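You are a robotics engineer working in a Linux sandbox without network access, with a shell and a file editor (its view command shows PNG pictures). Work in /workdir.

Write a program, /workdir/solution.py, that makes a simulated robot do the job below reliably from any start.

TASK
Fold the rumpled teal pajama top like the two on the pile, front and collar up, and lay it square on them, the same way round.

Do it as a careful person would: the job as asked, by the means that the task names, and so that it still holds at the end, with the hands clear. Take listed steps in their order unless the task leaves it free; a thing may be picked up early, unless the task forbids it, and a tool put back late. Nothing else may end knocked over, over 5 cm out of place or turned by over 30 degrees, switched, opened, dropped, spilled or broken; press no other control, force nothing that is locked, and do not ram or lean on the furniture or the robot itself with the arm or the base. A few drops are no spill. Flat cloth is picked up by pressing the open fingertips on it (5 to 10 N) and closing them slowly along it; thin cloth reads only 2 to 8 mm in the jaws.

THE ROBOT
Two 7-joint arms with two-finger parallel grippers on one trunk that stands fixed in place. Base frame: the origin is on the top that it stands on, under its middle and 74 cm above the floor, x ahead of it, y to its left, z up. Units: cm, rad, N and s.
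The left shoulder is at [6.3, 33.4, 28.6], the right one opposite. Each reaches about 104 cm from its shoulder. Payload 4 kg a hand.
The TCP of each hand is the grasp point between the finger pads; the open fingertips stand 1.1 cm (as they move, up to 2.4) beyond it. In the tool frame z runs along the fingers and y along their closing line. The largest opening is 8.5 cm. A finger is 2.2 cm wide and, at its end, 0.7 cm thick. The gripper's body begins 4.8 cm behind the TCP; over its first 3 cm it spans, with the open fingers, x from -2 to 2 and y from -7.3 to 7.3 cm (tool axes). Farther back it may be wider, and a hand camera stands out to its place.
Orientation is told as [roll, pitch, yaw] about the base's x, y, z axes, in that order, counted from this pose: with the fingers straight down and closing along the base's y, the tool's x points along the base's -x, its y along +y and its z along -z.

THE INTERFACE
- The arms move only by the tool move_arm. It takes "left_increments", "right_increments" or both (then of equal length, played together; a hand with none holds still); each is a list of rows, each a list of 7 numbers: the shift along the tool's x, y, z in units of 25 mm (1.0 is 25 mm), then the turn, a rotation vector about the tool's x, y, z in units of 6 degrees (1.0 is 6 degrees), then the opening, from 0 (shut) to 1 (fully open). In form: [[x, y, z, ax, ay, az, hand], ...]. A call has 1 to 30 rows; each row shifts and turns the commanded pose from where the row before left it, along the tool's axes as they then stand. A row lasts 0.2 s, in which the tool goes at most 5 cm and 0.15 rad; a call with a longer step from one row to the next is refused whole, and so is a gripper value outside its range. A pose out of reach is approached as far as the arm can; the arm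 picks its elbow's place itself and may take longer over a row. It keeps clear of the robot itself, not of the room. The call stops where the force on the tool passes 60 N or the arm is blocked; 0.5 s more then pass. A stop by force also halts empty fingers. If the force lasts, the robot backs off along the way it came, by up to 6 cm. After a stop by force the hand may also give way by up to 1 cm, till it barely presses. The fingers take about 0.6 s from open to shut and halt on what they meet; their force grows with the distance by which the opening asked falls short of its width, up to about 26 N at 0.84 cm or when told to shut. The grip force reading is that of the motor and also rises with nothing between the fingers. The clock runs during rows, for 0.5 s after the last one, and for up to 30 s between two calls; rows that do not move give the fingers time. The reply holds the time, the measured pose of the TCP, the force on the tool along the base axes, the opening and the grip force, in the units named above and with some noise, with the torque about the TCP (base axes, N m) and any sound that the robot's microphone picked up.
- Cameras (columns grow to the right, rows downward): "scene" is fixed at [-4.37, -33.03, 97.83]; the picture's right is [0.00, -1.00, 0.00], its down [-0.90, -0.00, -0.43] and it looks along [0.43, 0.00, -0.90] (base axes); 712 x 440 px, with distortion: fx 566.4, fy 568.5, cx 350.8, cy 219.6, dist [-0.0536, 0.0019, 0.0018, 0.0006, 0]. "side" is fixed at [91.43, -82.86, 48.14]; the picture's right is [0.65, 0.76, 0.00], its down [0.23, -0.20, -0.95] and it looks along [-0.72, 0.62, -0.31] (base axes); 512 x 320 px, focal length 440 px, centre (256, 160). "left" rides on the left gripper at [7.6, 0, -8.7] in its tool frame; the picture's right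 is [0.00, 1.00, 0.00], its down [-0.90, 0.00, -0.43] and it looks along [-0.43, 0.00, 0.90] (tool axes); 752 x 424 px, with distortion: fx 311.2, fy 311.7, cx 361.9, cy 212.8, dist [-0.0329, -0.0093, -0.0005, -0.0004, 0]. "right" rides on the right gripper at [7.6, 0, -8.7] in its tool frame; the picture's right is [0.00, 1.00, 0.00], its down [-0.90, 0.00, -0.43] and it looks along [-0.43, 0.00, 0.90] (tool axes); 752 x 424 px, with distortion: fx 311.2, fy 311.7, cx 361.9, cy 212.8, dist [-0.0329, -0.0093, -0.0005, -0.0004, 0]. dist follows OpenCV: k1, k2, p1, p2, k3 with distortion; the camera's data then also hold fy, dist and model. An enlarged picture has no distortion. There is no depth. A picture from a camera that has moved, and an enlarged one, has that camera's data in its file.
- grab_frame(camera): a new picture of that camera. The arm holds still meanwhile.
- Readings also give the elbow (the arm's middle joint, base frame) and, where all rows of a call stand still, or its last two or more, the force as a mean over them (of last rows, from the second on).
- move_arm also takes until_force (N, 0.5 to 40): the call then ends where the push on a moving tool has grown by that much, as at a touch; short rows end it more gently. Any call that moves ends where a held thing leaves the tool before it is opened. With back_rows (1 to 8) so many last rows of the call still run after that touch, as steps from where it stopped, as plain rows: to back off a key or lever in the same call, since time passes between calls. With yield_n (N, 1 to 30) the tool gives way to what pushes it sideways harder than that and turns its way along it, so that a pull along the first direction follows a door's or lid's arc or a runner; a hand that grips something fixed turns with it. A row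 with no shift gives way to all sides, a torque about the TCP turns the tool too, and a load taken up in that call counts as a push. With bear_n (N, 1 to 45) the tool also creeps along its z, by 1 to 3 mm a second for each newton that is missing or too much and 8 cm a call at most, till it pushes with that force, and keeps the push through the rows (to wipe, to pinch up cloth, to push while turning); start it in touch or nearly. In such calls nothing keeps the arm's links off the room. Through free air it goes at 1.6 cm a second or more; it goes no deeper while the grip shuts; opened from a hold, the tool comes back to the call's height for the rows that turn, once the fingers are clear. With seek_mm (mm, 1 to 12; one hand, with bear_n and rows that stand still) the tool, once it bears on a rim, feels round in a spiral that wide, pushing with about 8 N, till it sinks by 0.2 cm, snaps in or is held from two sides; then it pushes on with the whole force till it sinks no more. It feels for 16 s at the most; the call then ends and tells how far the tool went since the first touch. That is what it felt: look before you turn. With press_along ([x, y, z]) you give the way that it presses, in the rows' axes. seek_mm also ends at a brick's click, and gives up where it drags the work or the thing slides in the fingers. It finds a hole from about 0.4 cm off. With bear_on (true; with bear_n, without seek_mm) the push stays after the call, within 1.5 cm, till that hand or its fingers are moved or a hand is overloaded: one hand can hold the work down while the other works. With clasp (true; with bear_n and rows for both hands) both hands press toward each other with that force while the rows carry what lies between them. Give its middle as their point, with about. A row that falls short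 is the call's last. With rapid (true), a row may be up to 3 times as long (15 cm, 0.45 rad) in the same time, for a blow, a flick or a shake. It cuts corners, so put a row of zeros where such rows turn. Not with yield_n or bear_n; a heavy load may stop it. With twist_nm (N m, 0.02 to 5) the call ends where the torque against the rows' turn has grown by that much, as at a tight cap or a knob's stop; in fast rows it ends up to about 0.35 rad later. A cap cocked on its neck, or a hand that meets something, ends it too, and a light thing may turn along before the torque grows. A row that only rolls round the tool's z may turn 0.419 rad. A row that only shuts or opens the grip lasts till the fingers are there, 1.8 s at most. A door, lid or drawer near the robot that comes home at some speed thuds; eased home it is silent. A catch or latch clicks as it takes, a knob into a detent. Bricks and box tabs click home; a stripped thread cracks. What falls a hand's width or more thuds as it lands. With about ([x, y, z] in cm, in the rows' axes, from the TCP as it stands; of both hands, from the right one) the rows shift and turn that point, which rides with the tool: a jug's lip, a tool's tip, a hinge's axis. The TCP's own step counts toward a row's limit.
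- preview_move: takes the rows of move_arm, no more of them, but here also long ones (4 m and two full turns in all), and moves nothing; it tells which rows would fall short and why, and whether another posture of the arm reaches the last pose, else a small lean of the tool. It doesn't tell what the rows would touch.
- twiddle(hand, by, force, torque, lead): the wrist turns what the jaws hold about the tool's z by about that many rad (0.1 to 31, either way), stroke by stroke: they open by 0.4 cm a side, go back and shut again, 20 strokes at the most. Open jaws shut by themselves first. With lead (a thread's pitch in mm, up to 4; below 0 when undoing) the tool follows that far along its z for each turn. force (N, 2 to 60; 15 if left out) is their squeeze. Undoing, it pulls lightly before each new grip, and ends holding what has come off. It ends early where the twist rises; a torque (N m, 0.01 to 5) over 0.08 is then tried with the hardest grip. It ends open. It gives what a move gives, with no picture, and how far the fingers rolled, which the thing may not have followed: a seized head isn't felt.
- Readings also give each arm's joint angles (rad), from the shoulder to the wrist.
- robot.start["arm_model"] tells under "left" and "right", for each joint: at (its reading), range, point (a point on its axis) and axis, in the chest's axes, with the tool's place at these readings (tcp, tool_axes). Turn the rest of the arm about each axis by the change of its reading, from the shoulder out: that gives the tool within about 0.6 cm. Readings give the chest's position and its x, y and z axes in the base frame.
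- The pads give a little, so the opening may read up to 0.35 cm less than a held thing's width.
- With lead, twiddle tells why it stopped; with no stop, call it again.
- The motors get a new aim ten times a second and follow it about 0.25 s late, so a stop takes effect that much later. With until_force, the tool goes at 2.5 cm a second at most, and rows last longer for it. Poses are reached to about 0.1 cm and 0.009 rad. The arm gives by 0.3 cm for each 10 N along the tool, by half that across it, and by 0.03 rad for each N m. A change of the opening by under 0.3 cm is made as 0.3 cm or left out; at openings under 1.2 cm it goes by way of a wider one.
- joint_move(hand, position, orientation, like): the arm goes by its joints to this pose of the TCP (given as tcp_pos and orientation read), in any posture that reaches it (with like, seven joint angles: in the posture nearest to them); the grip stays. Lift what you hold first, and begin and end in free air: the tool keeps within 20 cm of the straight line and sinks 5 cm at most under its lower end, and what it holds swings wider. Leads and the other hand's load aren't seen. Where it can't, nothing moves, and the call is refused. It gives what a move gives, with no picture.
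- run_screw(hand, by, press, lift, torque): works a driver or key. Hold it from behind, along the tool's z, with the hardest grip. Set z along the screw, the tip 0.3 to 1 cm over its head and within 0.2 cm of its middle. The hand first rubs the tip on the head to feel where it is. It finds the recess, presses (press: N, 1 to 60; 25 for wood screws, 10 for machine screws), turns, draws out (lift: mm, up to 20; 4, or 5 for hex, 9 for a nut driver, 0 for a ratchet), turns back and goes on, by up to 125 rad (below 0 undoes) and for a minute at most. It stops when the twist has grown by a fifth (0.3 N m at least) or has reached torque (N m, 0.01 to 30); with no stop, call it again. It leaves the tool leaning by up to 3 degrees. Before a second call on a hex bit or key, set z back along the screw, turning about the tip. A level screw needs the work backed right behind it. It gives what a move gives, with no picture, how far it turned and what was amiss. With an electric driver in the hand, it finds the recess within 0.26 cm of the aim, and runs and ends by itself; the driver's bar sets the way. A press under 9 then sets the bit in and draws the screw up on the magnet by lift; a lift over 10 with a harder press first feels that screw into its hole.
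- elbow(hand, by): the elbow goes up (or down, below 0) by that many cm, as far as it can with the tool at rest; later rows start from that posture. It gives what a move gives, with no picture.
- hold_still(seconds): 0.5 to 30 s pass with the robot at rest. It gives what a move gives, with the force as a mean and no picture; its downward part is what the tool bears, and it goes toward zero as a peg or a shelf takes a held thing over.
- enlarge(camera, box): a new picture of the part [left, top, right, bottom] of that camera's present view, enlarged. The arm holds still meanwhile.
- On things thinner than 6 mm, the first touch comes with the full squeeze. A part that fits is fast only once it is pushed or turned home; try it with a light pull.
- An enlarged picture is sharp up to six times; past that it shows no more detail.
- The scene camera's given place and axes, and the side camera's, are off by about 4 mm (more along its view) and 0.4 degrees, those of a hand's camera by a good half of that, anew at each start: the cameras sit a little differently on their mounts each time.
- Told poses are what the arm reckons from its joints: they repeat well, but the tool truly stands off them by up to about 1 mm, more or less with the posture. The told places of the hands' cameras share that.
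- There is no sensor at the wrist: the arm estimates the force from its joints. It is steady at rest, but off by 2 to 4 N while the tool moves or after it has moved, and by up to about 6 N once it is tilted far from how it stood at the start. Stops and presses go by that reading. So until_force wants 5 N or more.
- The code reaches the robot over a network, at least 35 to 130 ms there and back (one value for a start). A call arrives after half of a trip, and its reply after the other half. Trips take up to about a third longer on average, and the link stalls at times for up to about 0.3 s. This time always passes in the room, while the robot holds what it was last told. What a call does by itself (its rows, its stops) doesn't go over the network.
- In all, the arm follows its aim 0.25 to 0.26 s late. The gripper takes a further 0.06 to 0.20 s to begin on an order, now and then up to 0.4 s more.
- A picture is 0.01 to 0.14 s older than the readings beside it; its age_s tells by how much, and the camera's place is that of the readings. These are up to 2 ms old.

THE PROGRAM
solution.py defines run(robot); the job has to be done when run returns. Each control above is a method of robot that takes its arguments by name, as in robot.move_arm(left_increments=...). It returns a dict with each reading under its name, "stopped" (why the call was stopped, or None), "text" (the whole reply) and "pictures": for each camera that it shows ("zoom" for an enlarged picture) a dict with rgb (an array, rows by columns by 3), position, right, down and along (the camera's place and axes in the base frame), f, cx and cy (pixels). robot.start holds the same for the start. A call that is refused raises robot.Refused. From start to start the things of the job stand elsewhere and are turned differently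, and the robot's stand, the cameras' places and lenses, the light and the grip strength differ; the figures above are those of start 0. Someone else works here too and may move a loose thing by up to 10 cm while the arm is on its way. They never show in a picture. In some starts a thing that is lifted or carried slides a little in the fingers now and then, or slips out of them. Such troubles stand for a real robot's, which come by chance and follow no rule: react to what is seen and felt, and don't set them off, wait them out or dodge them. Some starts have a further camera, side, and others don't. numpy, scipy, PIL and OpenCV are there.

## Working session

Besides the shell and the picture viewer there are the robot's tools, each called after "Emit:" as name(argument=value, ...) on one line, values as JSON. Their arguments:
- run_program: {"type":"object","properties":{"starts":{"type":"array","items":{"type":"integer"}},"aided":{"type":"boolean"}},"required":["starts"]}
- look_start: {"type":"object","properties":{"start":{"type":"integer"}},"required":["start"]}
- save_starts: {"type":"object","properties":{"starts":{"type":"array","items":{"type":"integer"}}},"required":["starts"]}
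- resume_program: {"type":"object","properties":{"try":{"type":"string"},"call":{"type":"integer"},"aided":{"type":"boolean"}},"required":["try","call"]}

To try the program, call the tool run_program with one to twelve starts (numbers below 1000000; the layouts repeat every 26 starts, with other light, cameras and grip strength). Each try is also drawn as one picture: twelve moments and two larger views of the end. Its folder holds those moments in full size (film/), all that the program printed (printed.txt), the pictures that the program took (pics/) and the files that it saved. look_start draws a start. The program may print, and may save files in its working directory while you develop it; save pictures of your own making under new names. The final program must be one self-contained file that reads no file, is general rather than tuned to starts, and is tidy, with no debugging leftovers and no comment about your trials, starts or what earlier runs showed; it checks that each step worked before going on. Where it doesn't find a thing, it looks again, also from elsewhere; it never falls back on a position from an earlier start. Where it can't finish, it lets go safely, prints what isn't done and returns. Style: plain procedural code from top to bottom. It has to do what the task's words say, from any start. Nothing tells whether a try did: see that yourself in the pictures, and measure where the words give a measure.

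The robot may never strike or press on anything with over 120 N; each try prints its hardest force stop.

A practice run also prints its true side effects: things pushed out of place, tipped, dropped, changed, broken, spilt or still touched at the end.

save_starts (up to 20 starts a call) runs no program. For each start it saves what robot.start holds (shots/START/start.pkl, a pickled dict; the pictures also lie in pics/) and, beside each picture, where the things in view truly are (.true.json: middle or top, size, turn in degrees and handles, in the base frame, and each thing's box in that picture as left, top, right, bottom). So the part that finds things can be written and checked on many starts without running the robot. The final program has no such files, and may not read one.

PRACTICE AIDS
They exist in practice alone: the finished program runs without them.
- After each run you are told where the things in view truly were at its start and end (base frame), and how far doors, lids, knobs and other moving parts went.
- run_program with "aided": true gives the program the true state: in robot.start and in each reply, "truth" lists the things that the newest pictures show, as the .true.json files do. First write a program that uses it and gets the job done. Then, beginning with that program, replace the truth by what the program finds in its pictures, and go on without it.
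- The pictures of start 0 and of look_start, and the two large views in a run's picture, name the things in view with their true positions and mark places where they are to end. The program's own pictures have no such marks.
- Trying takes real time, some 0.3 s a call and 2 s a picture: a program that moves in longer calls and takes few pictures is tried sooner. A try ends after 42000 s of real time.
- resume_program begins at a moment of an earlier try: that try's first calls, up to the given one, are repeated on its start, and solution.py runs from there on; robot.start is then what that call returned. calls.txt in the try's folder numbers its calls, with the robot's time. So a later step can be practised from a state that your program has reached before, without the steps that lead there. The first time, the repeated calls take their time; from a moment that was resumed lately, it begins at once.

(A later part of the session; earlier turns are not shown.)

```bash
cd /workdir/dev; cat act.py plan.py
```

```text
from see import *
#---
AHEAD, BEHIND = ((45, 58), (-5, 66), (-45, 42)), ((120, 30), (-140, 30))


def park(rig, hand, work):
    """Takes an idle hand out to its side, away from where the work is."""
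    side = 1 if hand == "left" else -1
    out = way(side * np.clip(side * bearing(hand, work) + 80, 50, 115))
    pose = np.array([*(SHOULDER[hand][:2] + 38 * out), 32, angle(out) + 180, OPEN, *(15 * out)])
    if norm(rig.pose[hand][:2] - pose[:2]) > 12:
        swing(rig, hand, pose)


def picture_from(rig, hand, pose):
    swing(rig, hand, pose)
    play(rig, {hand: [shifted(rig.pose[hand], gap=OPEN)] * 2})
    return rig.robot.grab_frame(camera=hand)["pictures"][hand]


def survey(rig, spots):
    """Pictures by both hands of spots (outward bearing, distance) round their shoulders."""
    def view(hand, out, away):
        return view_pose(hand, SHOULDER[hand][:2] + away * way(out if hand == "left" else -out), 52)
    for hand in sorted(HANDS, key=lambda h: -abs(rig.pose[h][1])):
        swing(rig, hand, view(hand, *AHEAD[0]))
    pictures = []
    for hand in HANDS:
        pictures += [picture_from(rig, hand, view(hand, *spot)) for spot in spots]
        swing(rig, hand, view(hand, *AHEAD[0]))
    return pictures


def snap(rig, target, height=55):
    """A picture of a place from above, by the hand that sees it best."""
    def cost(hand):
        pose = poses[hand]
        hidden = robot_shadow(pose[:3] + tool_axes(pose) @ CAMERA_AT, 0)[norm(GRID - target, axis=2) < 10].mean()
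        return 20 * arm_shape(hand, pose, pose[None, 5:])[0][0] + 100 * hidden + abs(norm(target - SHOULDER[hand][:2]) - 48)
    poses = {hand: view_pose(hand, target, height) for hand in HANDS}
    hand = min(HANDS, key=cost)
    park(rig, OTHER[hand], target)
    return picture_from(rig, hand, poses[hand])


def look(rig, target, z=0.4, height=55):
    """Finds the top near a place, looking again wherever it runs out of sight."""
    pictures = []
    for _ in range(3):
        pictures.append(snap(rig, target, height))
        top = find_top(pictures, rig.table, z)
        if top is None or len(top.cut) < 3:
            break
        point = top.cut[np.argmax(norm(top.cut - top.middle, axis=1))]
        target = point + 4 * unit(point - top.middle)
    return top


def support(rig, points):
    """The height of what lies under the points: the pile's if any of them is on it or at its edge."""
    return PILE_TOP if sample(rig.off_pile, np.reshape(points, (-1, 2))).min() < 0.8 else 0.0


def pinch(rig, grips, depth, turns, thickness=0):
    """Takes up the cloth at grips (point, direction). True if every hand then holds at least that thickness of it.

    With a depth, one finger presses that far inside an edge and the other sweeps the edge up. Without, both close on the point."""
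    gap = max(3, depth + 0.6) if depth else 3 + rig.misses % 3
    lead = gap / 2 if depth else 0.5
    points = {}
    for hand, (point, into) in grips.items():
        middle = point + into * (max(depth, 0.25) - lead)
        z = support(rig, at([*middle, angle(into)], line(box(2.2, gap + 1.4)))) + 0.12 - 0.1 * min(rig.misses, 2)
        points[hand] = np.array([*middle, z, finger_yaw(hand, point, into, turns[hand]), gap])
    leans, _ = choose_leans(points, level=True)
    drawn_back = 5.67 - np.sqrt(5.7**2 - (gap / 2 - 0.5) ** 2)
    poses = {}
    for hand, point in points.items():
        poses[hand] = shifted(np.array([*point, *leans[hand]]), rise=1.1 * np.sin(np.radians(norm(leans[hand]))) - drawn_back)
        if OTHER[hand] not in grips:
            park(rig, OTHER[hand], point)
    order = sorted(grips, key=lambda h: norm(rig.pose[h][:2] - poses[h][:2]))
    down = {h: [shifted(poses[h], rise=rise) for rise in (6.5, 1.6, 0.7, 0)] for h in grips}
    closing = {h: [shifted(poses[h], grips[h][1] * lead * part, drawn_back * part, left)
                   for part, left in ((0.3, 0.45 * gap), (1, 0))] for h in grips}
    if all(swing(rig, hand, shifted(poses[hand], rise=HOVER)) for hand in order):
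        if play(rig, down) and play(rig, closing) and all(holds(rig, h) and rig.reply[h + "_finger_gap"] > thickness for h in grips):
            rig.misses, rig.missed = 0, []
            return True
        note(rig, "MISS", [rig.reply[h + "_finger_gap"] for h in grips])  #dbg
        let_go(rig, grips)
    note(rig, "FAILED PINCH")  #dbg
    rig.misses += 1
    rig.missed += [point for point, _ in grips.values()]
    return False


def bite(rig, depth):
    """How far inside an edge to pinch: deeper after a miss."""
    return depth + rig.misses % 3


def part_hands(rig):
    """Takes the empty hands apart where they stand close, so that either arm is free to swing."""
    between = rig.pose["left"][:3] - rig.pose["right"][:3]
    if norm(between) < 24:
        options = [{h: shifted(rig.pose[h], 10 * way(angle(between) + turn), 8)[:5] for h, turn in zip(HANDS, (a, b + 180))}
                   for a in range(-90, 91, 45) for b in range(-90, 91, 45)]
        best = min(options, key=lambda points: choose_leans(points)[1] - norm(points["left"][:2] - points["right"][:2]) / 10)
        glide(rig, {hand: [best[hand]] for hand in HANDS})


def let_go(rig, hands):
    play(rig, {h: [shifted(rig.pose[h], rise=rise, gap=3.5) for rise in (0.3, 0.6, 4, HOVER)] for h in hands})
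    part_hands(rig)


def carry(rig, paths, onward, sweep=3.5):
    """Takes the held cloth along the paths, then opens and strokes the loose end flat. False if that was cut short."""
    release = ((0.3, 0, 1.5), (1, 0, 2.5), (1 + sweep / 2, 0, 2.5), (1 + sweep, 0.2, 2.5), (1 + 1.3 * sweep, 4, 3.5), (1 + 1.3 * sweep, HOVER, 4.5))
    ends = {h: [paths[h][-1] + [*(onward[h] * s), rise, 0, gap] for s, rise, gap in release] for h in paths}
    if glide(rig, {h: list(paths[h]) + ends[h] for h in paths}):
        part_hands(rig)
        return True
    note(rig, "CUT SHORT", [holds(rig, h) for h in paths])  #dbg
    if any(holds(rig, hand) for hand in paths):
        goals = {h: paths[h][-1] if rig.pose[h][2] > 20 else rig.pose[h] for h in paths}
        glide(rig, {h: [np.array([*goal[:2], 3 + support(rig, goal[:2]), goal[3], 0])] for h, goal in goals.items()})
    let_go(rig, paths)
    return False
from act import *
#---
HALF = [(15.4, 0), (16, 24), (20, 24), (21.5, 32), (14, 38.8), (5.3, 42.5), (0, 41.4)]
FLAT = np.vstack([line(np.vstack([HALF, np.multiply(HALF[::-1], [-1, 1]), HALF[:1]]), 7), [(a, b) for a in (-6, 6) for b in (10, 20, 30)]])
HEM_GRIP, COLLAR_GRIP, FOLD_LINE, CROSS_LINE, STACK_MIDDLE = 13.6, 6.7, 9.5, 18.3, 6.5
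AXLE, CLIMB = 6.5, 9


def set_pile(rig, pile):
    """Notes the pile's place, and how far each cell is from it, from the robot's feet and from the table's edge."""
    rig.pile = pile
    rig.off_pile = distance(paint(at(pile, box(*FOLDED))))
    rig.off_feet = np.min([norm(GRID - foot, axis=2) for foot in FEET], 0) - 5
    rig.clear = np.minimum(rig.off_pile, rig.off_feet)
    rig.floor = np.minimum(-distance(rig.table), rig.off_feet)
    rig.room = np.minimum(rig.floor, rig.off_pile)
    rig.finger_room = np.maximum(np.minimum(rig.clear - 2.6, rig.floor - 0.7), np.minimum(-rig.off_pile - 1, 1.5))


def shortfall(field, points, margin):
    return np.maximum(margin - sample(field, points), 0).max(-1)


def over_feet(frames, middle, size):
    """How deep the robot's feet would stand in a rectangle of each frame."""
    away = np.array(FEET) - at(frames, [0, middle])[..., None, :]
    across, along = (abs(np.sum(away * way(frames[..., None, 2] - turn), -1)) for turn in (90, 0))
    return np.maximum(np.minimum(size[0] / 2 - across, size[1] / 2 - along) + 4.5, 0).max(-1)


@lru_cache(maxsize=None)
def reach_map(hand, z):
    cells = GRID[4::9, 4::9]
    points = np.column_stack([cells.reshape(-1, 2), np.full(cells.size // 2, z)])
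    cost = np.min([lean @ lean / 2000 + arm_shape(hand, points, lean[None])[0] for lean in LEANS[::5]], 0)
    return cv2.resize(cost.reshape(cells.shape[:2]), (9 * cells.shape[1], 9 * cells.shape[0]))


def reach(hand, points, z=1):
    """How hard it is for a hand to be at these points."""
    return sample(reach_map(hand, z), points)


def places(rig, runs):
    """Frames all over the free part of the table, each with the length of a run that ends there."""
    cells = GRID[::9, ::9][rig.room[::9, ::9] > 0]
    cells = cells[(np.minimum(reach("left", cells), reach("right", cells)) < 6) & (cells[:, 0] > 0)]
    return np.array([[*cell, heading, run] for heading in range(-180, 180, 10) for cell in cells for run in runs])


def cheapest(frames, rough, exact):
    """The best frame and its cost: the roughly best few of each heading are nudged into place and given their exact cost."""
    costs = rough(frames)
    order = np.argsort(costs)
    short = np.concatenate([order[frames[order, 2] == heading][[0, 12]] for heading in np.unique(frames[:, 2])])
    nudges = np.mgrid[-3:4, -3:4, -3:4, 0:1].reshape(4, -1).T * [0.6, 0.6, 1.5, 0]
    best = [frame + nudges[np.argmin(rough(frame + nudges))] for frame in frames[short[np.argsort(costs[short])][:24]]]
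    return min(((exact(frame), frame) for frame in best), key=lambda pair: pair[0])


def lay_paths(starts, frame, across, hang):
    """For each hand the points [x, y, z, part of the turn made] that lift the cloth, hang it and draw it out; and the turn."""
    middle, top = np.mean(list(starts.values()), 0), at(frame, [0, frame[3]])
    before = {hand: starts[hand] - middle for hand in starts}
    after = {hand: at(frame, [across[hand], 0]) - frame[:2] for hand in starts}
    turn = nearest(angle(after["left"]), 90, 360) - nearest(angle(before["left"]), 90, 360) if len(starts) == 2 else 0
    slack = max(hang - 4.6 - frame[3], 0)
    paths = {}
    for hand in starts:
        paths[hand] = []
        for part, rise in ((0, 0), (0.3, 0.55), (0.65, 0.95), (1, 1), (1, 1.002), (1, 1)):
            offset = way(angle(before[hand]) + part * turn) * (norm(before[hand]) * (1 - part) + norm(after[hand]) * part)
            centre = middle + (top - middle) * part
            centre[0] += max(30 - centre[0], 0) * np.sin(np.pi * part)
            paths[hand].append([*(centre + offset), 12 + (hang - 12) * rise, part])
        paths[hand] += [[*at(frame, [across[hand], b]), z, 1] for b, z in ((hang - 7.6 - slack, hang - 9), (3.4, 3 + slack), (0, 1))]
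    return {hand: np.array(path) for hand, path in paths.items()}, turn


def grip_points(grips):
    return {hand: np.array([*(edge + into), 0.2, angle(into) + 90]) for hand, (edge, into) in grips.items()}


def lay_effort(grips, frame, across, hang):
    """How far the arms are past their limits on the way, or the hanging cloth too near the mast."""
    paths, _ = lay_paths({hand: grip[0] for hand, grip in grips.items()}, frame, across, hang)
    costs = []
    for k in (0.5, 1, 1.5, 2, 2.5, 3, 6, 6.25, 6.5, 6.75, 7, 8):
        points = {hand: path[int(k)] + k % 1 * (path[int(k + 0.9)] - path[int(k)]) for hand, path in paths.items()}
        cloth = line([point[:2] for point in points.values()] * 2, 3)
        costs.append(choose_leans(points)[1] + max(8 - norm(cloth - BRACKET[:2], axis=1).min(), 0) * (k < 7))
    return 2 * max(costs) + 2 * np.mean(costs)


def lay_cost(rig, frames, across, hang):
    """A rough cost of drawing the cloth out to each of the frames."""
    run, cost = frames[:, 3:] * way(frames[:, 2]), 0
    for hand, a in across.items():
        cost += 2 * np.max([reach(hand, at(frames, [a, 0]) + part * run, 1 + part * 40) for part in (0, 0.25, 0.5, 0.75, 1)], 0)
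    if len(across) == 2:
        cost += np.maximum(-np.sign(across["right"]) * way(frames[:, 2])[:, 0] - 0.1, 0) * 6
    hanging = at(frames[:, None], [[a, 0] for a in (-8, 0, 8)]) + run[:, None]
    ends = at(frames[:, None], [[a, b] for a in across.values() for b in (2, -1)])
    cost += shortfall(rig.clear, ends, 3) + 0.1 * shortfall(rig.off_feet, ends, 13) + 0.3 * shortfall(rig.floor, ends, 0) + (hang + 4 - frames[:, 3]) ** 2 / 120
    return cost + 0.05 * shortfall(rig.room, hanging, 2) + np.maximum(12 - hanging[:, 1, 0], 0)


def plan_lay(rig, grips, across, hang, shape, later):
    """Where to draw the cloth out so that its likely shape has room and the two points `later` can be taken; and the cost."""
    def room(frames):
        length = shape[:, 1].max()
        cloth = at(frames[:, None], shape)
        cost = 0.2 * shortfall(rig.room, cloth, 4) + 6 * len(grips) * np.mean(sample(rig.off_pile, cloth) < 1, 1)
        return cost + over_feet(frames, length / 2, (24, length)) + 0.5 * shortfall(rig.finger_room, at(frames[:, None], later), 4)

    def rough(frames):
        taking = np.minimum(*(reach(h, at(frames, later[0])) + reach(OTHER[h], at(frames, later[1])) for h in HANDS))
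        return room(frames) + taking + lay_cost(rig, frames, across, hang)

    def exact(frame):
        taking = share([(at(frame, point), way(frame[2] + 90 * len(grips))) for point in later])[0]
        return room(frame[None])[0] + taking + lay_cost(rig, frame[None], across, hang)[0] + lay_effort(grips, frame, across, hang)
    return cheapest(places(rig, (hang + 4, hang - 4, hang - 10)), rough, exact)


def share(grips, ends=()):
    """The cost and the order of hands with which two grips are best taken, and carried to their ends."""
    def cost(hands):
        taking = choose_leans(grip_points(dict(zip(hands, grips))), level=True)[1]
        return taking + sum(choose_leans(dict(zip(hands, pair)))[1] for pair in ends)
    return min((cost(hands), hands) for hands in (HANDS, HANDS[::-1]))


def fold_effort(frame):
    """How hard the sleeves and the two side folds are on the arms with the top lying flat at a frame."""
    cost = 0
    for side in (1, -1):
        grips = [(at(frame, [side * a, b]), way(frame[2] + side * 90)) for a, b in ((15.4, 2.2), (20.5, 28.7))]
        cost += share(grips, [[np.array([*at(frame, [side * a, b]), 2]) for a, b in ((2, 2.2), (-1, 29))]])[0]
    return cost + 0.5 * min(share([(at(frame, [a, 37]), -way(frame[2])) for a in (-16.5, 16.5)])[0], 4)


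def cross_room(rig, frames, pull):
    """How short of room the last fold is at each frame, if the cloth is first pulled that far by its collar."""
    fingers = at(frames[:, None], [(side * COLLAR_GRIP, b + pull) for b in (-5, -9, 40) for side in (1, -1)])
    return shortfall(rig.clear, fingers, 3) + 0.3 * shortfall(rig.floor, fingers[:, :2], 1) + pull / 20


def plan_cross(rig, frame):
    """The cost of the last fold, and how far to pull the cloth before it."""
    grips = [(at(frame, [side * COLLAR_GRIP, 42]), -way(frame[2])) for side in (1, -1)]
    plans = []
    for pull in range(0, 21, 4):
        room = cross_room(rig, frame[None], pull)[0]
        if not plans or room < min(plans)[0]:
            over = [[np.array([*at(frame, [side * COLLAR_GRIP, b + pull]), z]) for side in (1, -1)] for b, z in ((39, 2), (18, 16), (-6, 2))]
            plans.append((room + 0.5 * share(grips, over)[0], pull))
    return min(plans)


def fold_room(rig, frames):
    """How far the flat top at each frame, or the fingers that take its edges, would be short of room."""
    fingers = at(frames[:, None], [(s * a, b) for s in (1, -1) for a, b in ((16, 2.2), (20.5, 28.7), (COLLAR_GRIP, 42.3), (HEM_GRIP, -1))])
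    cloth = at(frames[:, None], FLAT)
    cost = shortfall(rig.room, cloth[:, abs(FLAT[:, 0]) < 17], 0.5) + 0.1 * shortfall(rig.room, cloth, 5) + over_feet(frames, 19, (30, 43))
    for failed in rig.avoided:
        cost += 1.5 * (norm(frames[:, :2] - failed[:2], axis=1) + abs(nearest(frames[:, 2] - failed[2], 0, 360)) / 4 < 10)
    return cost + shortfall(rig.finger_room, fingers, 0) + 0.2 * shortfall(rig.finger_room, fingers, 3)


def stack_at(frame, pull):
    return np.array([*at(frame, [0, STACK_MIDDLE + pull]), frame[2] + 180])


def half_extent(size, edge):
    return size[1] / 2 if edge == 180 else size[0] / 2


def path_effort(hand, points, z):
    """How far the arm is past its limits at worst along a path, on which its lean can change only gradually."""
    worst, lean = 0, None
    for point in line(points, 6):
        excess = arm_shape(hand, np.array([*point, z]), LEANS)[0]
        jump = 0 if lean is None else np.maximum(norm(LEANS - lean, axis=1) - 14, 0)
        best = np.argmin(excess + jump + np.sum(LEANS**2, 1) / 2000)
        worst, lean = max(worst, excess[best]), LEANS[best]
    return worst


def tow_route(rig, stack, goal, edge, climbing):
    """The cheapest way to tow the folded top by the middle of one edge: its cost, the hand and the poses of the axle.

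    Towed cloth trails like a cart with its axle behind its middle, so a route is made of turns about that axle and straight runs."""
    lead, aim = stack[2] + edge, goal[2] + edge
    first, last = stack[:2] - AXLE * way(lead), goal[:2] - AXLE * way(aim)
    half = half_extent(FOLDED, edge)
    runs = np.repeat([2 * half + 10, 2 * half + 4, 2 * half, 1.2 * half, 0.5 * half, 1], 81)
    turning = last - runs[:, None] * way(aim)
    via = (first + turning) / 2 + np.tile(np.mgrid[-4:5, -4:5].reshape(2, -1).T * 7.0, (6, 1))
    out = nearest(angle(via - first), lead, 360)
    on = nearest(angle(turning - via), out, 360)
    end = nearest(aim, on, 360)
    keys = [(first, lead), (first, out), (via, out), (via, on), (turning, on), (turning, end), (last, end)]
    keys = np.stack([np.column_stack([np.broadcast_to(p, via.shape), np.broadcast_to(h, len(via))]) for p, h in keys], 1)
    poses = np.concatenate([np.linspace(keys[:, k], keys[:, k + 1], 7, axis=1)[:, 1:] for k in range(6)], 1)
    frames = np.dstack([at(poses, [0, AXLE]), poses[..., 2] - edge])
    cloth = at(frames[:, :, None], line(box(*FOLDED), 12))
    steps = np.diff(keys, axis=1)
    cost = (0.3 * shortfall(rig.floor, cloth, 0) + over_feet(frames, 0, FOLDED) ** 2 / 2).max(1)
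    cost += abs(steps[..., 2]).sum(1) / 100 + norm(steps[..., :2], axis=2).sum(1) / 100
    off_line = abs(within(np.array([*last, aim]), poses[..., :2])[..., 0]) / 6 + abs(poses[..., 2] - poses[:, -1:, 2]) / 20
    astray = np.clip(off_line - 0.8, 0, 1) if climbing else 1
    cost += 0.5 * np.max(astray * shortfall(rig.off_pile, cloth, 0), 1)
    hitch = at(poses, [0, AXLE + half - 2])
    raised = np.clip((2 * half + 4 - norm(hitch - hitch[:, -1:], axis=2)) / 4, 0, 1)
    turns_raised = np.sum(abs(np.diff(poses[..., 2], prepend=lead)) * raised, 1)
    cost += climbing * (abs(steps[:, 4, 2]) * np.exp(-runs / 15) + turns_raised) / 15 + (0 if edge == 180 else 1.5)
    plans = []
    for hand in HANDS:
        round_the_back = abs(np.diff(angle(hitch - SHOULDER[hand][:2]))).max(1) > 180
        costs = cost + reach(hand, hitch).max(1) + 20 * round_the_back
        best = np.argmin(costs)
        plans.append((costs[best] + path_effort(hand, hitch[best, ::5], 5), hand, keys[best]))
    return min(plans, key=lambda plan: plan[0])


def plan_tow(rig, stack):
    """The cost of getting the folded top onto the pile, and the first tow of it: the hand, the edge and the route."""
    plans = []
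    for edge in (180, 90, -90):
        stage = np.array([*(rig.pile[:2] - (2 * half_extent(FOLDED, edge) + 4) * way(rig.pile[2] + edge)), rig.pile[2]])
        if edge != 180 and sample(rig.floor, stage[None, :2])[0] < 5:
            continue
        cost, hand, route = tow_route(rig, stack, rig.pile, edge, True)
        plans.append((cost, hand, edge, route))
        staged = norm(stack[:2] - stage[:2]) < 5 and abs(nearest(stack[2] - stage[2], 0, 360)) < 15
        if min(plan[0] for plan in plans) > 3.5 and not staged:
            rest = tow_route(rig, stage, rig.pile, edge, True)[0] + 0.7
            for other in (180, 90, -90):
                cost, hand, route = tow_route(rig, stack, stage, other, False)
                plans.append((cost + rest, hand, other, route))
    return min(plans, key=lambda plan: plan[0])


def work_cost(rig, frame):
    cross, pull = plan_cross(rig, frame)
    return 2 * fold_room(rig, frame[None])[0] + 0.5 * fold_effort(frame) + cross + 0.5 * plan_tow(rig, stack_at(frame, pull))[0]


def plan_work(rig, grips, across):
    """Where to lay the top out by its hem so that it can be folded and towed to the pile; and the cost."""
    def hems(frames):
        return np.column_stack([at(frames, [0, -2.3]), frames[:, 2]])

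    def rough(frames):
        flats = hems(frames)
        cost = 2 * fold_room(rig, flats) + np.min([cross_room(rig, flats, pull) for pull in (0, 8, 16)], 0)
        for a, b in (((15, 2), (20, 30)), ((-15, 2), (-20, 30)), ((-7, 41), (7, 41))):
            cost += 0.5 * np.minimum(*(reach(h, at(flats, a)) + reach(OTHER[h], at(flats, b)) for h in HANDS))
        return cost + 0.5 * lay_cost(rig, frames, across, 43) + abs(nearest(frames[:, 2] + 180 - rig.pile[2], 0, 360)) / 150
    return cheapest(places(rig, (47, 42)), rough, lambda frame: work_cost(rig, hems(frame[None])[0]) + 0.5 * lay_effort(grips, frame, across, 43))
```

```bash
cd /workdir/dev; cat steps.py
```

```text
from plan import *
#---
LIFTS, ROUNDS = 80, 8


def locate_pile(rig, pictures):
    """Looks closely at the likeliest places in the pictures until one is the pile."""
    ruled_out = ~rig.table
    for _ in range(3):
        near = spot_pile(pictures, rig.table, ruled_out)
        if check_pile(rig, near):
            return True
        ruled_out = ruled_out | (norm(GRID - near, axis=2) < 18)
    return False


def check_pile(rig, near):
    for shift in (0, 8):
        pile = find_pile(snap(rig, near + shift * way(angle(near) + 90), 45), rig.table, near)
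        note(rig, "pile", near, pile, rig.robot.pile)  #dbg
        if pile is not None:
            set_pile(rig, pile)
            return True
    return False


def follow_pile(rig):
    """Looks whether the pile is still in its place, and for its new one if it isn't."""
    return check_pile(rig, rig.pile[:2]) or locate_pile(rig, survey(rig, AHEAD))


def search(rig, z=0.4):
    """Finds the top where it should be, or else anywhere on the table."""
    top = look(rig, rig.expected, z)
    for spots in (AHEAD, BEHIND):
        if top is None:
            glimpse = find_top(survey(rig, spots), rig.table, z)
            top = glimpse and look(rig, glimpse.middle, z)
    if top:
        rig.expected = top.middle
    return top


def lay(rig, grips, frame, across, hang, depth):
    """Lifts the cloth by the grips, lets it hang and draws it out on the table so that it trails along the frame."""
    paths, turn = lay_paths({hand: point + into * depth for hand, (point, into) in grips.items()}, frame, across, hang)
    closing = frame[2] + (90 if len(grips) == 1 else 0)
    turns = {hand: nearest(closing - angle(grips[hand][1]), turn) for hand in grips}
    note(rig, "lay", {h: g[0] for h, g in grips.items()}, frame, list(across.values()), hang, "turn", np.array(list(turns.values())))  #dbg
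    if not pinch(rig, grips, depth, turns):
        return False
    paths = {h: [np.array([*point[:3], rig.pose[h][3] + turns[h] * point[3], 0]) for point in paths[h]] for h in grips}
    done = carry(rig, paths, dict.fromkeys(grips, -way(frame[2])), 3.5 if depth else 0)
    rig.expected = at(frame, [0, 20]) if done else np.mean([rig.pose[hand][:2] for hand in grips], 0)
    rig.released = [rig.pose[hand][:2] for hand in grips] if done else []
    return done


def corner_grip(rig, top, corner):
    """The grip that closes across the cloth a little way in from a corner, where the fingers have room."""
    into = inward(top, corner)[0]
    points = corner + np.outer(np.arange(2.2, 7, 0.5), into)
    return points[np.argmax(sample(rig.finger_room, points) > 1.2)], way(angle(into) + 90)


def grip_edge(rig, top, start, direction):
    """Where a line from inside the cloth leaves it, or else where the fingers run out of room."""
    points = line([start, edge_along(top, start, direction)], 0.1)
    free = points[sample(rig.finger_room, points) > 0]
    return free[-1] if len(free) else points[-1]


def taking_cost(rig, grips):
    points = np.array([point for point, _ in grips.values()])
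    return choose_leans(grip_points(grips), level=True)[1] + 0.7 * shortfall(rig.finger_room, points, 1.5)


def lay_by_hem(rig, top, frame):
    """Lays the top out front down by the two ends of its hem. False if they can't be taken."""
    flip = -1 if shows_print(top, frame, WHALE) else 1
    plans = []
    for hands in (HANDS, HANDS[::-1]):
        sides = dict(zip(hands, (-HEM_GRIP, HEM_GRIP)))
        grips = {h: (grip_edge(rig, top, at(frame, [a, 9]), -way(frame[2])), way(frame[2])) for h, a in sides.items()}
        taking = taking_cost(rig, grips)
        if taking < 5:
            across = {h: flip * a * 1.02 for h, a in sides.items()}
            cost, place = plan_work(rig, grips, across)
            note(rig, "hem option", hands, flip, taking, cost, place)  #dbg
            plans.append((cost + taking, cost, grips, place, across))
    if plans:
        _, cost, grips, place, across = min(plans, key=lambda plan: plan[0])
        rig.good_enough = max(rig.good_enough, cost + 2) + 1
        lay(rig, grips, place, across, 43, bite(rig, 2.3))
    return bool(plans)


def is_fresh(rig, point):
    return all(norm(point - old) > 12 for old in rig.released)


def far_corners(rig, top):
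    return [(p, q) for p, q in combinations(corners(top), 2) if norm(p - q) > 40 and (is_fresh(rig, p) or is_fresh(rig, q))]


def sleeve_ends(top, frame):
    p, q = (top.rim[np.argmax(within(frame, top.rim) @ [side, 0.7])] for side in (1, -1))
    return [(p, q)] if norm(p - q) > 20 else []


def lay_by_ends(rig, top, pairs):
    """Stretches the top between the best of the pairs of corners and draws it out. False if none can be taken."""
    options = []
    for pair in pairs:
        for hands in (HANDS, HANDS[::-1]):
            grips = {hand: corner_grip(rig, top, p) for hand, p in zip(hands, pair)}
            taking = taking_cost(rig, grips)
            if taking < 5:
                options.append((taking - norm(pair[0] - pair[1]) + sum(15 * inward(top, p)[1] - 3 * cuff_likeness(top, p) for p in pair), grips))
    if not options:
        return False
    grips = min(options, key=lambda option: option[0])[1]
    half = min(norm(grips["left"][0] - grips["right"][0]) + 2.5, 44.5) / 2
    shape = np.vstack([line(box(44, 4), 8), line(box(30, 32), 8) + [0, 17], [(0, 12), (0, 22)]])
    sides = [{"left": -s * half, "right": s * half} for s in (1, -1)]
    plans = [(*plan_lay(rig, grips, across, 41, shape, [(-HEM_GRIP, 33), (HEM_GRIP, 33)]), across) for across in sides]
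    _, place, across = min(plans, key=lambda plan: plan[0])
    lay(rig, grips, place, across, 41, 0)
    return True


def lay_by_corner(rig, top):
    """Lifts the top by its most pointed corner and trails it out, which untwists it and brings another corner to the far end."""
    options = []
    for corner in corners(top):
        pointed = 0.5 * norm(corner - top.middle) - 25 * inward(top, corner)[1] + 8 * cuff_likeness(top, corner)
        taking, hand = min((taking_cost(rig, {hand: corner_grip(rig, top, corner)}), hand) for hand in HANDS)
        tried = 12 * (not is_fresh(rig, corner)) + 4 * sum(norm(corner - point) < 7 for point in rig.missed) ** 2
        options.append((taking + max(taking - 2, 0) * 2 + tried - pointed, {hand: corner_grip(rig, top, corner)}))
    grips = min(options, key=lambda option: option[0])[1]
    across = dict.fromkeys(grips, 0)
    shape = np.vstack([line([(-10, 46), (-10, 22), (0, 0), (10, 22), (10, 46), (-10, 46)], 7), [(0, 24), (0, 36)]])
    _, place = plan_lay(rig, grips, across, 53, shape, [(0, -2), (0, 47)])
    lay(rig, grips, place, across, 53, 0)


def free_sleeves(rig, top, frame):
    """Lifts the chest by the sleeves' upper edges, so that their tucked ends drop out, and draws it flat again. False if they can't be taken."""
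    ahead, grips = way(frame[2]), []
    for side in (1, -1):
        edge, out = at(frame, SLEEVE_TOP * [side, 1]), way(frame[2] - side * 15)
        on_cloth = np.cumprod(sample(top.field, edge - 2 * out) < 0).sum()
        grips.append((grip_edge(rig, top, edge[max(on_cloth - 7, 0)] - 2 * out, out), -out))
    hands = share(grips)[1]
    cost = taking_cost(rig, dict(zip(hands, grips)))
    if cost < 2.5 and pinch(rig, dict(zip(hands, grips)), bite(rig, 2.3), dict.fromkeys(hands, 0)):
        paths = {hand: [shifted(rig.pose[hand], b * ahead, z)[:5] for b, z in ((-2, 7), (-6, 13), (-1, 6), (2, 1))] for hand in hands}
        carry(rig, paths, {hand: way(frame[2] - side * 30) for hand, side in zip(hands, (1, -1))})
    return cost < 2.5


def spread_out(rig):
    """Works the top until it lies flat, front down and with room to be folded. Its outline and frame, or None."""
    hem_lays = stretches = tugs = 0
    while True:
        top = search(rig)
        if top is None:
            return None
        hem = find_hem(top)
        flat = None if hem is None else flat_frame(top, hem)
        placed = flat is not None and not shows_print(top, flat, WHALE) and work_cost(rig, flat) < rig.good_enough
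        note(rig, "STATE mid", top.middle, 0.5, "area", area(top.mask), "hem", hem, *([] if hem is None else ["misfit", misfit(top.field, HEM, hem), misfit(top.field, SHOULDERS, hem), "reach", shorter_sleeve(top, hem), "print", shows_print(top, hem, WHALE), "flat", flat is not None, placed]))  #dbg
        if placed and shorter_sleeve(top, flat) > (18 if tugs else 20):
            return top, flat
        if rig.lifts_left <= 0:
            return None
        rig.lifts_left -= 1
        opening_up = stretches == 0 or stretches < 3 and area(top.mask) > 780
        if placed and tugs < 3 and rig.misses < 2 and free_sleeves(rig, top, flat):
            tugs += 1
        elif placed and shorter_sleeve(top, flat) > 18:
            return top, flat
        elif hem is not None and rig.misses < 2 and hem_lays < 3 and lay_by_hem(rig, top, hem):
            hem_lays, tugs = hem_lays + 1, 0
        elif hem is not None and rig.misses < 4 and stretches < 5 and lay_by_ends(rig, top, sleeve_ends(top, hem)):
            hem_lays, stretches = 0, stretches + (not rig.misses)
        elif opening_up and rig.misses < 3 and lay_by_ends(rig, top, far_corners(rig, top)):
            hem_lays, stretches = 0, stretches + (not rig.misses)
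        else:
            lay_by_corner(rig, top)
            hem_lays = stretches = 0


def turn_over(rig, grips, ends, turns, heights, onward, depth, pull=0):
    """Takes two edges, draws them back by `pull` and brings them over in arcs to their ends [x, y, z]."""
    hands = share(grips, [ends])[1]
    if not pinch(rig, dict(zip(hands, grips)), depth, dict(zip(hands, turns))):
        return False
    paths = {}
    for hand, end, turn, height in zip(hands, ends, turns, heights):
        start = shifted(rig.pose[hand], -pull * onward, min(pull, 1.5))
        paths[hand] = [shifted(rig.pose[hand], -onward, 1)[:5], start[:5]] if pull else []
        paths[hand] += [np.array([*(start[:2] + (end[:2] - start[:2]) * (1 - np.cos(t)) / 2),
                                  start[2] + (end[2] - start[2]) * t / np.pi + height * np.sin(t), start[3] + turn * t / np.pi, 0])
                        for t in np.linspace(0, np.pi, 8)[1:]]
    return carry(rig, paths, dict.fromkeys(hands, onward))


def fold_side(rig, top, frame, side):
    """Folds one side and its sleeve over the back, by the hem's corner and the sleeve's end."""
    over = -side * way(frame[2] - 90)
    depth = bite(rig, 2.3)
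    hem = grip_edge(rig, top, at(frame, [side * 12, 2.2]), -over)
    cuff = grip_edge(rig, top, at(frame, [side * 12, 28.7]), -over)
    most = np.clip(12 * (side * within(frame, cuff)[0] - 19.5), 0, 20)
    slant = np.clip(nearest(angle(inward(top, cuff, 2.3)[0]) - angle(over), 0, 360), -most, most)
    into = way(angle(over) + slant)
    (hem_a, hem_b), (cuff_a, cuff_b) = within(frame, np.array([hem + depth * over, cuff + depth * into])) * [side, 1]
    ends = [(2 * FOLD_LINE - hem_a, hem_b, 1.4), (max(2 * FOLD_LINE + 1 - cuff_a, -2.5), cuff_b, 1.5)]
    ends = [np.array([*at(frame, [side * a, b]), z]) for a, b, z in ends]
    note(rig, "side", side, hem_a, hem_b, cuff_a, cuff_b, slant)  #dbg
    return turn_over(rig, [(hem, over), (cuff, into)], ends, (0, -2 * slant), (3.5, 0.6 * (cuff_a - FOLD_LINE) + 1), over, depth)


def fold_across(rig, top, frame, pull):
    """Brings the collar end over the hem, so that the front faces up."""
    back, depth = -way(frame[2]), bite(rig, 3.4)
    edges = [grip_edge(rig, top, at(frame, [a, 35]), -back) for a in (-COLLAR_GRIP, COLLAR_GRIP)]
    ends = [np.array([*at(frame, [a, 2 * CROSS_LINE + pull + depth - b]), 1.8]) for a, b in within(frame, np.array(edges))]
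    return turn_over(rig, [(edge, back) for edge in edges], ends, (0, 0), (14.5, 14.5), back, depth, pull)


def side_edge(side, folded):
    return line([(side * FOLD_LINE, 38), (side * FOLD_LINE, 1)] if side in folded else [(side * 15.9, 20), (side * 15.4, 1)])


def fold(rig, top, frame):
    """Makes the three folds, checking each. The frame of the folded top, or None."""
    folded, rig.misses = [], 0
    while rig.misses < 3:
        if len(folded) == 2:
            pull = plan_cross(rig, frame)[1]
            note(rig, "cross", pull)  #dbg
            fold_across(rig, top, frame, pull)
            if not rig.misses:
                return stack_at(frame, pull)
        else:
            side = -1 if folded else 1
            fold_side(rig, top, frame, side)
            folded += [] if rig.misses else [side]
        top = look(rig, at(frame, [0, 21]), 0.6)
        if top is None:
            return None
        rig.expected = top.middle
        edges = [side_edge(side, folded) for side in (1, -1) if folded != [side]]
        frame = fit(top.field, np.vstack(edges + [line([(-8, 0), (8, 0)]), COLLAR]), frame)
        note(rig, "FOLDED mid", top.middle, 0.6, folded, frame, *[-sample(top.field, at(frame, side_edge(s, folded)))[::9] for s in (1, -1)])  #dbg
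        if max(misfit(top.field, side_edge(side, folded), frame) for side in (1, -1)) > 1.2:
            return None
    rig.avoided.append(frame)
    rig.misses = rig.good_enough = 0
    return None


def see_stack(rig, guess):
    """The folded top's outline, frame and size, how far cloth sticks out of it and its collar is off its middle; None if it has come apart."""
    z = 1.2 + support(rig, guess[:2])
    top = look(rig, guess[:2], z, 45)
    if top is None:
        return None
    rig.expected = top.middle
    shape = line(box(1, 1), 0.05)
    fits = [fit_box(top, [*top.middle, guess[2] + turn], FOLDED) for turn in (0, -25, 25)]
    frame, size = min(fits, key=lambda found: misfit(top.field, shape * found[1], found[0]))
    frame[:2], size[1] = at(frame, [0, NECK_RISE / 2]), size[1] + NECK_RISE
    sticking_out = (abs(within(frame, top.rim)) - size / 2).max()
    shifts = [(a, b + size[1] / 2 - 42.5) for a in np.arange(-3, 3.1, 0.25) for b in np.arange(-1.5, 1.6, 0.25)]
    collar = min(shifts, key=lambda shift: misfit(top.field, COLLAR + shift, frame))[0]
    note(rig, "STACK mid", top.middle, z, frame, size, "out", sticking_out, "on pile", within(rig.pile, frame[:2]), nearest(frame[2] - rig.pile[2], 0, 360), "collar", collar)  #dbg
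    if np.all(abs(size - FOLDED) < 2.8) and sticking_out < 2 and shows_print(top, frame, range(-6, -1)):
        return SimpleNamespace(top=top, frame=frame, size=size, sticking_out=sticking_out, collar=collar)
    return None


def smooth(rig, hand):
    """Smooths the top on the pile: the fingers touch it along its middle and spread a little."""
    yaw = finger_yaw(hand, rig.pile, way(rig.pile[2] + 90))
    points = [np.array([*at(rig.pile, [0, b]), PILE_TOP + 0.8, yaw, 3]) for b in (-6.5, 0, 6.5)]
    poses = [np.array([*point, *choose_leans({hand: point}, level=True)[0][hand]]) for point in points]
    poses = [shifted(pose, rise=1.1 * np.sin(np.radians(norm(pose[5:])))) for pose in poses]
    touch = ((5, 3), (5, 3), (1.5, 3), (0, 3), (0, 3), (0, 6), (0, 6), (5, 6))
    if swing(rig, hand, shifted(poses[0], rise=HOVER)):
        play(rig, {hand: [shifted(pose, rise=rise, gap=gap) for pose in poses for rise, gap in touch]})
        play(rig, {hand: [shifted(rig.pose[hand], rise=7)]})


def tow(rig, stack, hand, edge, route):
    """Tows the folded top by the middle of one edge along a route, holding that edge high where it climbs the pile. Its likely frame."""
    lead, depth = stack.frame + [0, 0, edge], bite(rig, 2.3 if edge == 180 else 4.5)
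    balance = 0.55 + 0.2 * np.clip(stack.collar, -1.5, 1.5) if edge == 180 else 0
    hitch = np.array([balance, AXLE + half_extent(stack.size, edge) - depth + 1.6])
    both_halves = 0.5 if edge != 180 and rig.misses < 2 else 0
    grip = (edge_along(stack.top, at(lead, [hitch[0], 5]), way(lead[2])), -way(lead[2]))
    if not pinch(rig, {hand: grip}, depth, {hand: route[:, 2].max() + route[:, 2].min() - 2 * route[0, 2]}, both_halves):
        return stack.frame
    yaw = rig.pose[hand][3] - route[0, 2]
    poses = line(route * [1, 1, 0.3], 2.5) / [1, 1, 0.3]
    points = at(poses, hitch)
    heights = np.interp(sample(rig.off_pile, points), [2.5, 6], [PILE_TOP + 1.5, 2.5])
    ground, onward = support(rig, at(route[-1], [0, AXLE])), way(route[-1, 2])
    lowering = [(0, 2)]
    if ground:
        lowering = [(3.5, CLIMB), (1, 5), (0, 2)]
        left, rim = norm(points - points[-1], axis=1), 2 * half_extent(FOLDED, edge) - 1
        heights = np.maximum(heights, np.interp(left, [8, rim - 4, rim, rim + 5], [ground + CLIMB, 14, 12, 2.5]))[left > 4.5]
    path = [np.array([*point, z, yaw + pose[2], 0]) for point, z, pose in zip(points, heights, poses)]
    path += [np.array([*(points[-1] - short * onward), ground + z, yaw + route[-1, 2], 0]) for short, z in lowering]
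    if carry(rig, {hand: path}, {hand: onward}, 0) and ground:
        smooth(rig, hand)
        return rig.pile
    heading = rig.pose[hand][3] - yaw
    return np.array([*(rig.pose[hand][:2] - (hitch[1] - AXLE + 1) * way(heading)), heading - edge])


def corner_errors(rig, frame, size):
    """How far each corner of the folded top is from that of the pile, across and along it."""
    return within(rig.pile, at(frame, box(*size))) - box(*FOLDED)


def square_up(rig, stack):
    """Pulls the edge that falls shortest of the pile's out to it, gripping off its middle to turn the top as well."""
    errors, sides, pulls = corner_errors(rig, stack.frame, FOLDED), np.diff(box(*stack.size), axis=0), []
    for k, normal in enumerate(np.array([(0, -1), (1, 0), (0, 1), (-1, 0)])):
        first, last = -errors[k:k + 2] @ normal
        part = np.clip(0.25 * (last - first) / max(first + last, 0.1), -0.2, 0.2)
        pulls.append(((first + last) / 2 + part * (last - first), at(stack.frame, part * sides[k]), at(stack.frame, normal) - stack.frame[:2]))
    amount, start, out = max(pulls, key=lambda pull: pull[0])
    grip = (edge_along(stack.top, start, out), -out)
    hand = min(HANDS, key=lambda h: choose_leans(grip_points({h: grip}), level=True)[1])
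    note(rig, "square", amount, within(stack.frame, grip[0]))  #dbg
    if pinch(rig, {hand: grip}, bite(rig, 2.5), {hand: 0}):
        carry(rig, {hand: [shifted(rig.pose[hand], out * (amount + extra), 1.2)[:5] for extra in (1.2, 0.3)]}, {hand: out}, 0)


def bring_to_pile(rig, frame):
    """Tows the folded top onto the pile. True if it then lies there neat and square."""
    pulls = 0
    for _ in range(9):
        if sample(rig.off_pile, at(frame, line(box(*FOLDED), 3))).min() > 0 and not support(rig, frame[:2]):
            follow_pile(rig)
        stack = see_stack(rig, frame)
        if stack is None:
            return False
        frame, error = stack.frame, abs(corner_errors(rig, stack.frame, stack.size)).max()
        note(rig, "error", error, rig.robot.pile)  #dbg
        if error > 5:
            _, hand, edge, route = plan_tow(rig, frame)
            note(rig, "tow", _, hand, edge, route.ravel())  #dbg
            frame = tow(rig, stack, hand, edge, route)
        elif error > 2.3 and pulls < 3:
            square_up(rig, stack)
            pulls += 1
        else:
            return error < 2.5 and abs(stack.size - FOLDED).max() < 2.3 and stack.sticking_out < 1.5 and abs(stack.collar) < 3
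    return False


def do_job(rig):
    """Returns what isn't done, or None."""
    pictures = []
    for spots in (AHEAD, BEHIND, AHEAD):
        pictures += survey(rig, spots)
        rig.table = find_table(pictures)
        if locate_pile(rig, pictures):
            break
    else:
        return "the pile was not found, so the top is not folded"
    glimpse = find_top(pictures, rig.table, 2)
    rig.expected = glimpse.middle if glimpse else rig.pile[:2]
    for _ in range(ROUNDS):
        flat = spread_out(rig)
        if flat is None:
            return "the top could not be spread out, so it is not folded"
        frame = fold(rig, *flat)
        if frame is not None and bring_to_pile(rig, frame):
            return None
    return "the top does not lie neatly folded on the pile"


def run(robot):
    rig = SimpleNamespace(robot=robot, reply=robot.start, misses=0, missed=[], lifts_left=LIFTS, released=[], avoided=[], good_enough=4,
                          pose={hand: read_pose(robot.start, hand, robot.start[hand + "_finger_gap"]) for hand in HANDS})
    try:
        undone = do_job(rig)
    except robot.Refused as refusal:
        undone = f"the robot refused a move ({refusal}), so the top is not on the pile"
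        for hand in HANDS:
            let_go(rig, [hand])
    print("Not done: " + undone if undone else "The top lies folded on the pile.")
```

```bash
cd /workdir/dev; cat mock.py | head -80; cat t15.py; cat dbg.py
```

```text
import pickle,glob,time
import steps
from steps import *
np.set_printoptions(suppress=True,linewidth=200,precision=1)
class Fake:
    class Refused(Exception): pass
    pile=None
    def __init__(s):
        s.P={'left':np.array([30,40,35.]),'right':np.array([30,-40,35.])};s.R={h:DOWN.copy() for h in HANDS};s.g={h:8.5 for h in HANDS};s.start=s.reply();s.rows=0
    def say(s,*a): print(*a)
    def reply(s):
        r={'stopped':None,'text':''}
        for h in HANDS: r.update({h+'_tcp_pos':s.P[h],h+'_orientation':Rotation.from_matrix(s.R[h]@DOWN).as_euler('xyz'),h+'_finger_gap':max(s.g[h],.4),h+'_grasp_force':20,h+'_joint angles':[0]*7})
        return r
    def joint_move(s,hand,position,orientation,like): s.P[hand]=np.array(position);s.R[hand]=Rotation.from_euler('xyz',orientation).as_matrix()@DOWN;return s.reply()
    def move_arm(s,**k):
        for n,rows in k.items():
            h=n.split('_')[0];assert len(rows)<=30
            for r in rows:
                assert norm(r[:3])*2.5<=5 and norm(r[3:6])*6<=8.6,r
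                s.P[h]=s.P[h]+s.R[h]@r[:3]*2.5;s.R[h]=s.R[h]@Rotation.from_rotvec(np.array(r[3:6])*6,degrees=True).as_matrix();s.g[h]=r[6]*8.5
        s.rows+=len(rows);return s.reply()
T,F=pickle.load(open('/workdir/dev/worlds.pkl','rb'))[1]
robot=Fake();rig=SimpleNamespace(robot=robot,reply=robot.start,misses=0,missed=[],released=[],avoided=[],stretches=0,good_enough=4,table=T,pose={h:read_pose(robot.start,h,8.5) for h in HANDS});set_pile(rig,F)
def top_of(f,z=.4): return find_top([pickle.load(open(glob.glob('/workdir/runs/'+f)[0],'rb'))[0]],T,z)
def timed(name,f,*a):
    t=time.time();robot.rows=0;r=f(rig,*a);print('==',name,r,'%.1fs'%(time.time()-t),robot.rows,'rows');return r
if __name__=='__main__':
    timed('corner',lay_by_corner,top_of('017_start1/p06*') or top_of('017_start1/p05*'))
    rig.released=[];t=top_of('009_start1/p01*');timed('ends',lay_by_ends,t,far_corners(rig,t))
    t=top_of('009_start18/p02*');timed('hem',lay_by_hem,t,find_hem(t));timed('sleeves',lay_by_ends,t,sleeve_ends(t,find_hem(t)))
    t=top_of('010_start18/p03*');fr=find_hem(t)
    for s in (1,-1): timed('side',fold_side,t,fr,s)
    for p in (0,8): timed('cross',fold_across,t,fr,p);print(within(fr,rig.pose['left'][:2]))
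    steps.look=lambda *a:top_of('015_start18/p02*',1.5)
    S=see_stack(rig,stack_at(fr,0));c,h,e,route=plan_tow(rig,S.frame);timed('tow',tow,S,h,e,route);timed('sq',square_up,S);print(F,within(F,rig.pose[h][:2]))
    robot.grab_frame=lambda camera:{'pictures':{camera:None}};timed('snap',snap,np.array([-14,-7.]));print(rig.pose)
from tw import *
import time,sys
from multiprocessing import Pool
np.set_printoptions(suppress=True,linewidth=200,precision=1)
def one(k):
    rig=world(k);im=canvas(rig,k);out=[]
    def draw(P,c,w=1,closed=True): cv2.polylines(im,[px(P)],closed,c,w)
    grips={'left':(np.array([28,10.]),np.array([1.,0])),'right':(np.array([28,-32.]),np.array([1.,0]))}
    shape=np.vstack([line(box(44,4),8),line(box(30,32),8)+[0,17],[(0,12),(0,22)]])
    for s in (1,-1):
        t=time.time();ac={'left':-s*22,'right':s*22};c,f=plan_lay(rig,grips,ac,41,shape,[(-HEM_GRIP,33),(HEM_GRIP,33)])
        out.append((k,'stretch',s,'%.1f'%c,f,'effort %.1f rough %.1f later %.1f'%(lay_effort(grips,f,ac,41),lay_cost(rig,f[None],ac,41)[0],share([(at(f,[a,33]),-way(f[2])) for a in (-13.6,13.6)])[0]),'%.0fs'%(time.time()-t)))
        draw(at(f,[(-22,0),(22,0),(15,5),(15,33),(-15,33),(-15,5)]),(0,160,0) if s==1 else (200,0,0))
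    shape=np.vstack([line([(-10,46),(-10,22),(0,0),(10,22),(10,46),(-10,46)],7),[(0,24),(0,36)]])
    for h in HANDS:
        g={h:(np.array([28,-10.]),np.array([1.,0]))};c,f=plan_lay(rig,g,{h:0},53,shape,[(0,-2),(0,47)]);out.append((k,'corner',h,'%.1f'%c,f,'effort %.1f'%lay_effort(g,f,{h:0},53)))
        cv2.arrowedLine(im,px(at(f,[0,47])),px(f[:2]),(0,0,0),1,tipLength=.05)
    grips={'left':(np.array([30,0.]),np.array([1.,0])),'right':(np.array([30,-27.]),np.array([1.,0]))}
    for s in (1,-1):
        t=time.time();ac={'left':-s*HEM_GRIP,'right':s*HEM_GRIP}
        c,fr=plan_work(rig,grips,ac);flat=np.array([*at(fr,[0,-2.3]),fr[2]]);cr=plan_cross(rig,flat);tw=plan_tow(rig,stack_at(flat,cr[1]))
        out.append((k,'work',s,'%.1f'%c,fr,'room %.1f fold %.1f lay %.1f tow %.1f'%(fold_room(rig,flat[None])[0],fold_effort(flat),lay_effort(grips,fr,ac,43),tw[0]),'cross %.1f %d'%cr,tw[1:3],'%.0fs'%(time.time()-t)))
        draw(at(flat,np.vstack([HALF,np.multiply(HALF[::-1],[-1,1])])),(0,0,255) if s==1 else (255,0,255),2)
    return im,out
if __name__=='__main__':
    R=Pool(4).map(one,[int(a) for a in sys.argv[1:]])
    for _,o in R:
        for l in o: print(*l)
    import viz;cv2.imwrite('/tmp/a.jpg',viz.grid([r[0] for r in R],2 if len(R)<5 else 3))
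import time,pickle,os
import numpy as np
from types import SimpleNamespace
np.set_printoptions(suppress=True,linewidth=200)
class Spy:
    """wraps the robot, logs calls"""
    def __init__(s,robot):
        s._r=robot;s.log=open('log.txt','a');s.start=robot.start;s.Refused=robot.Refused;s.truth=robot.start.get('truth');s.t=robot.start.get('time',0) or 0;s.n=0;s.k=0;s.pile=None;s.seen(robot.start)
    def say(s,*a): print(*a,file=s.log,flush=True)
    def seen(s,r):
        s.truth=r.get('truth') or s.truth
        for t in s.truth or []:
            if t['name'].startswith('folded') and t['centre'][2]>2: s.pile=t
    def shirt(s):
        for t in s.truth or []:
            if t['name'].startswith('teal'): return t
    def __getattr__(s,name):
        f=getattr(s._r,name)
        def g(**kw):
            t=time.time()
            try: r=f(**kw)
            except s.Refused as e: s.say('REFUSED',name,e);raise
            s.seen(r)
            if name=='preview_move': return r
            s.k+=1
            if name in('grab_frame','enlarge'):
                s.n+=1;c=list(r['pictures'].values())[0];T=s.shirt();pickle.dump((c,T),open(f"p{s.n:02d}_{kw['camera']}.pkl",'wb'))
                s.say(f"#{s.k} pic p{s.n:02d} {kw['camera']}",*([T['own_corners'],'neck',T['neck'],'open',T['lies_open'],'top',T['top_z']] if T else []));return r
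            hs=[h for h in('left','right') if h+'_increments' in kw or kw.get('hand')==h]
            n=len(kw.get(hs[0]+'_increments',[])) if hs else 0
            s.say(f"#{s.k} {name} t={r['time']:.1f} (+{r['time']-s.t:.1f}, {n} rows) real {time.time()-t:.0f}s",r['stopped'] or '');s.t=r['time']
            for h in hs: s.say('    ',h[0],r[h+'_tcp_pos'],np.degrees(r[h+'_orientation']).round(),'F',r[h+'_force'],'gap',r[h+'_finger_gap'],r[h+'_grasp_force'],'q',np.round(r[h+'_joint angles'],1))
            for l in r['text'].split('\n'):
                if not l.startswith(('left_','right_','time','chest')) and 'joints allow a turn' not in l: s.say('     !',l[:250])
            return r
        return g
def startno(): return int(os.getcwd().split('start')[-1].split('_')[0])
```

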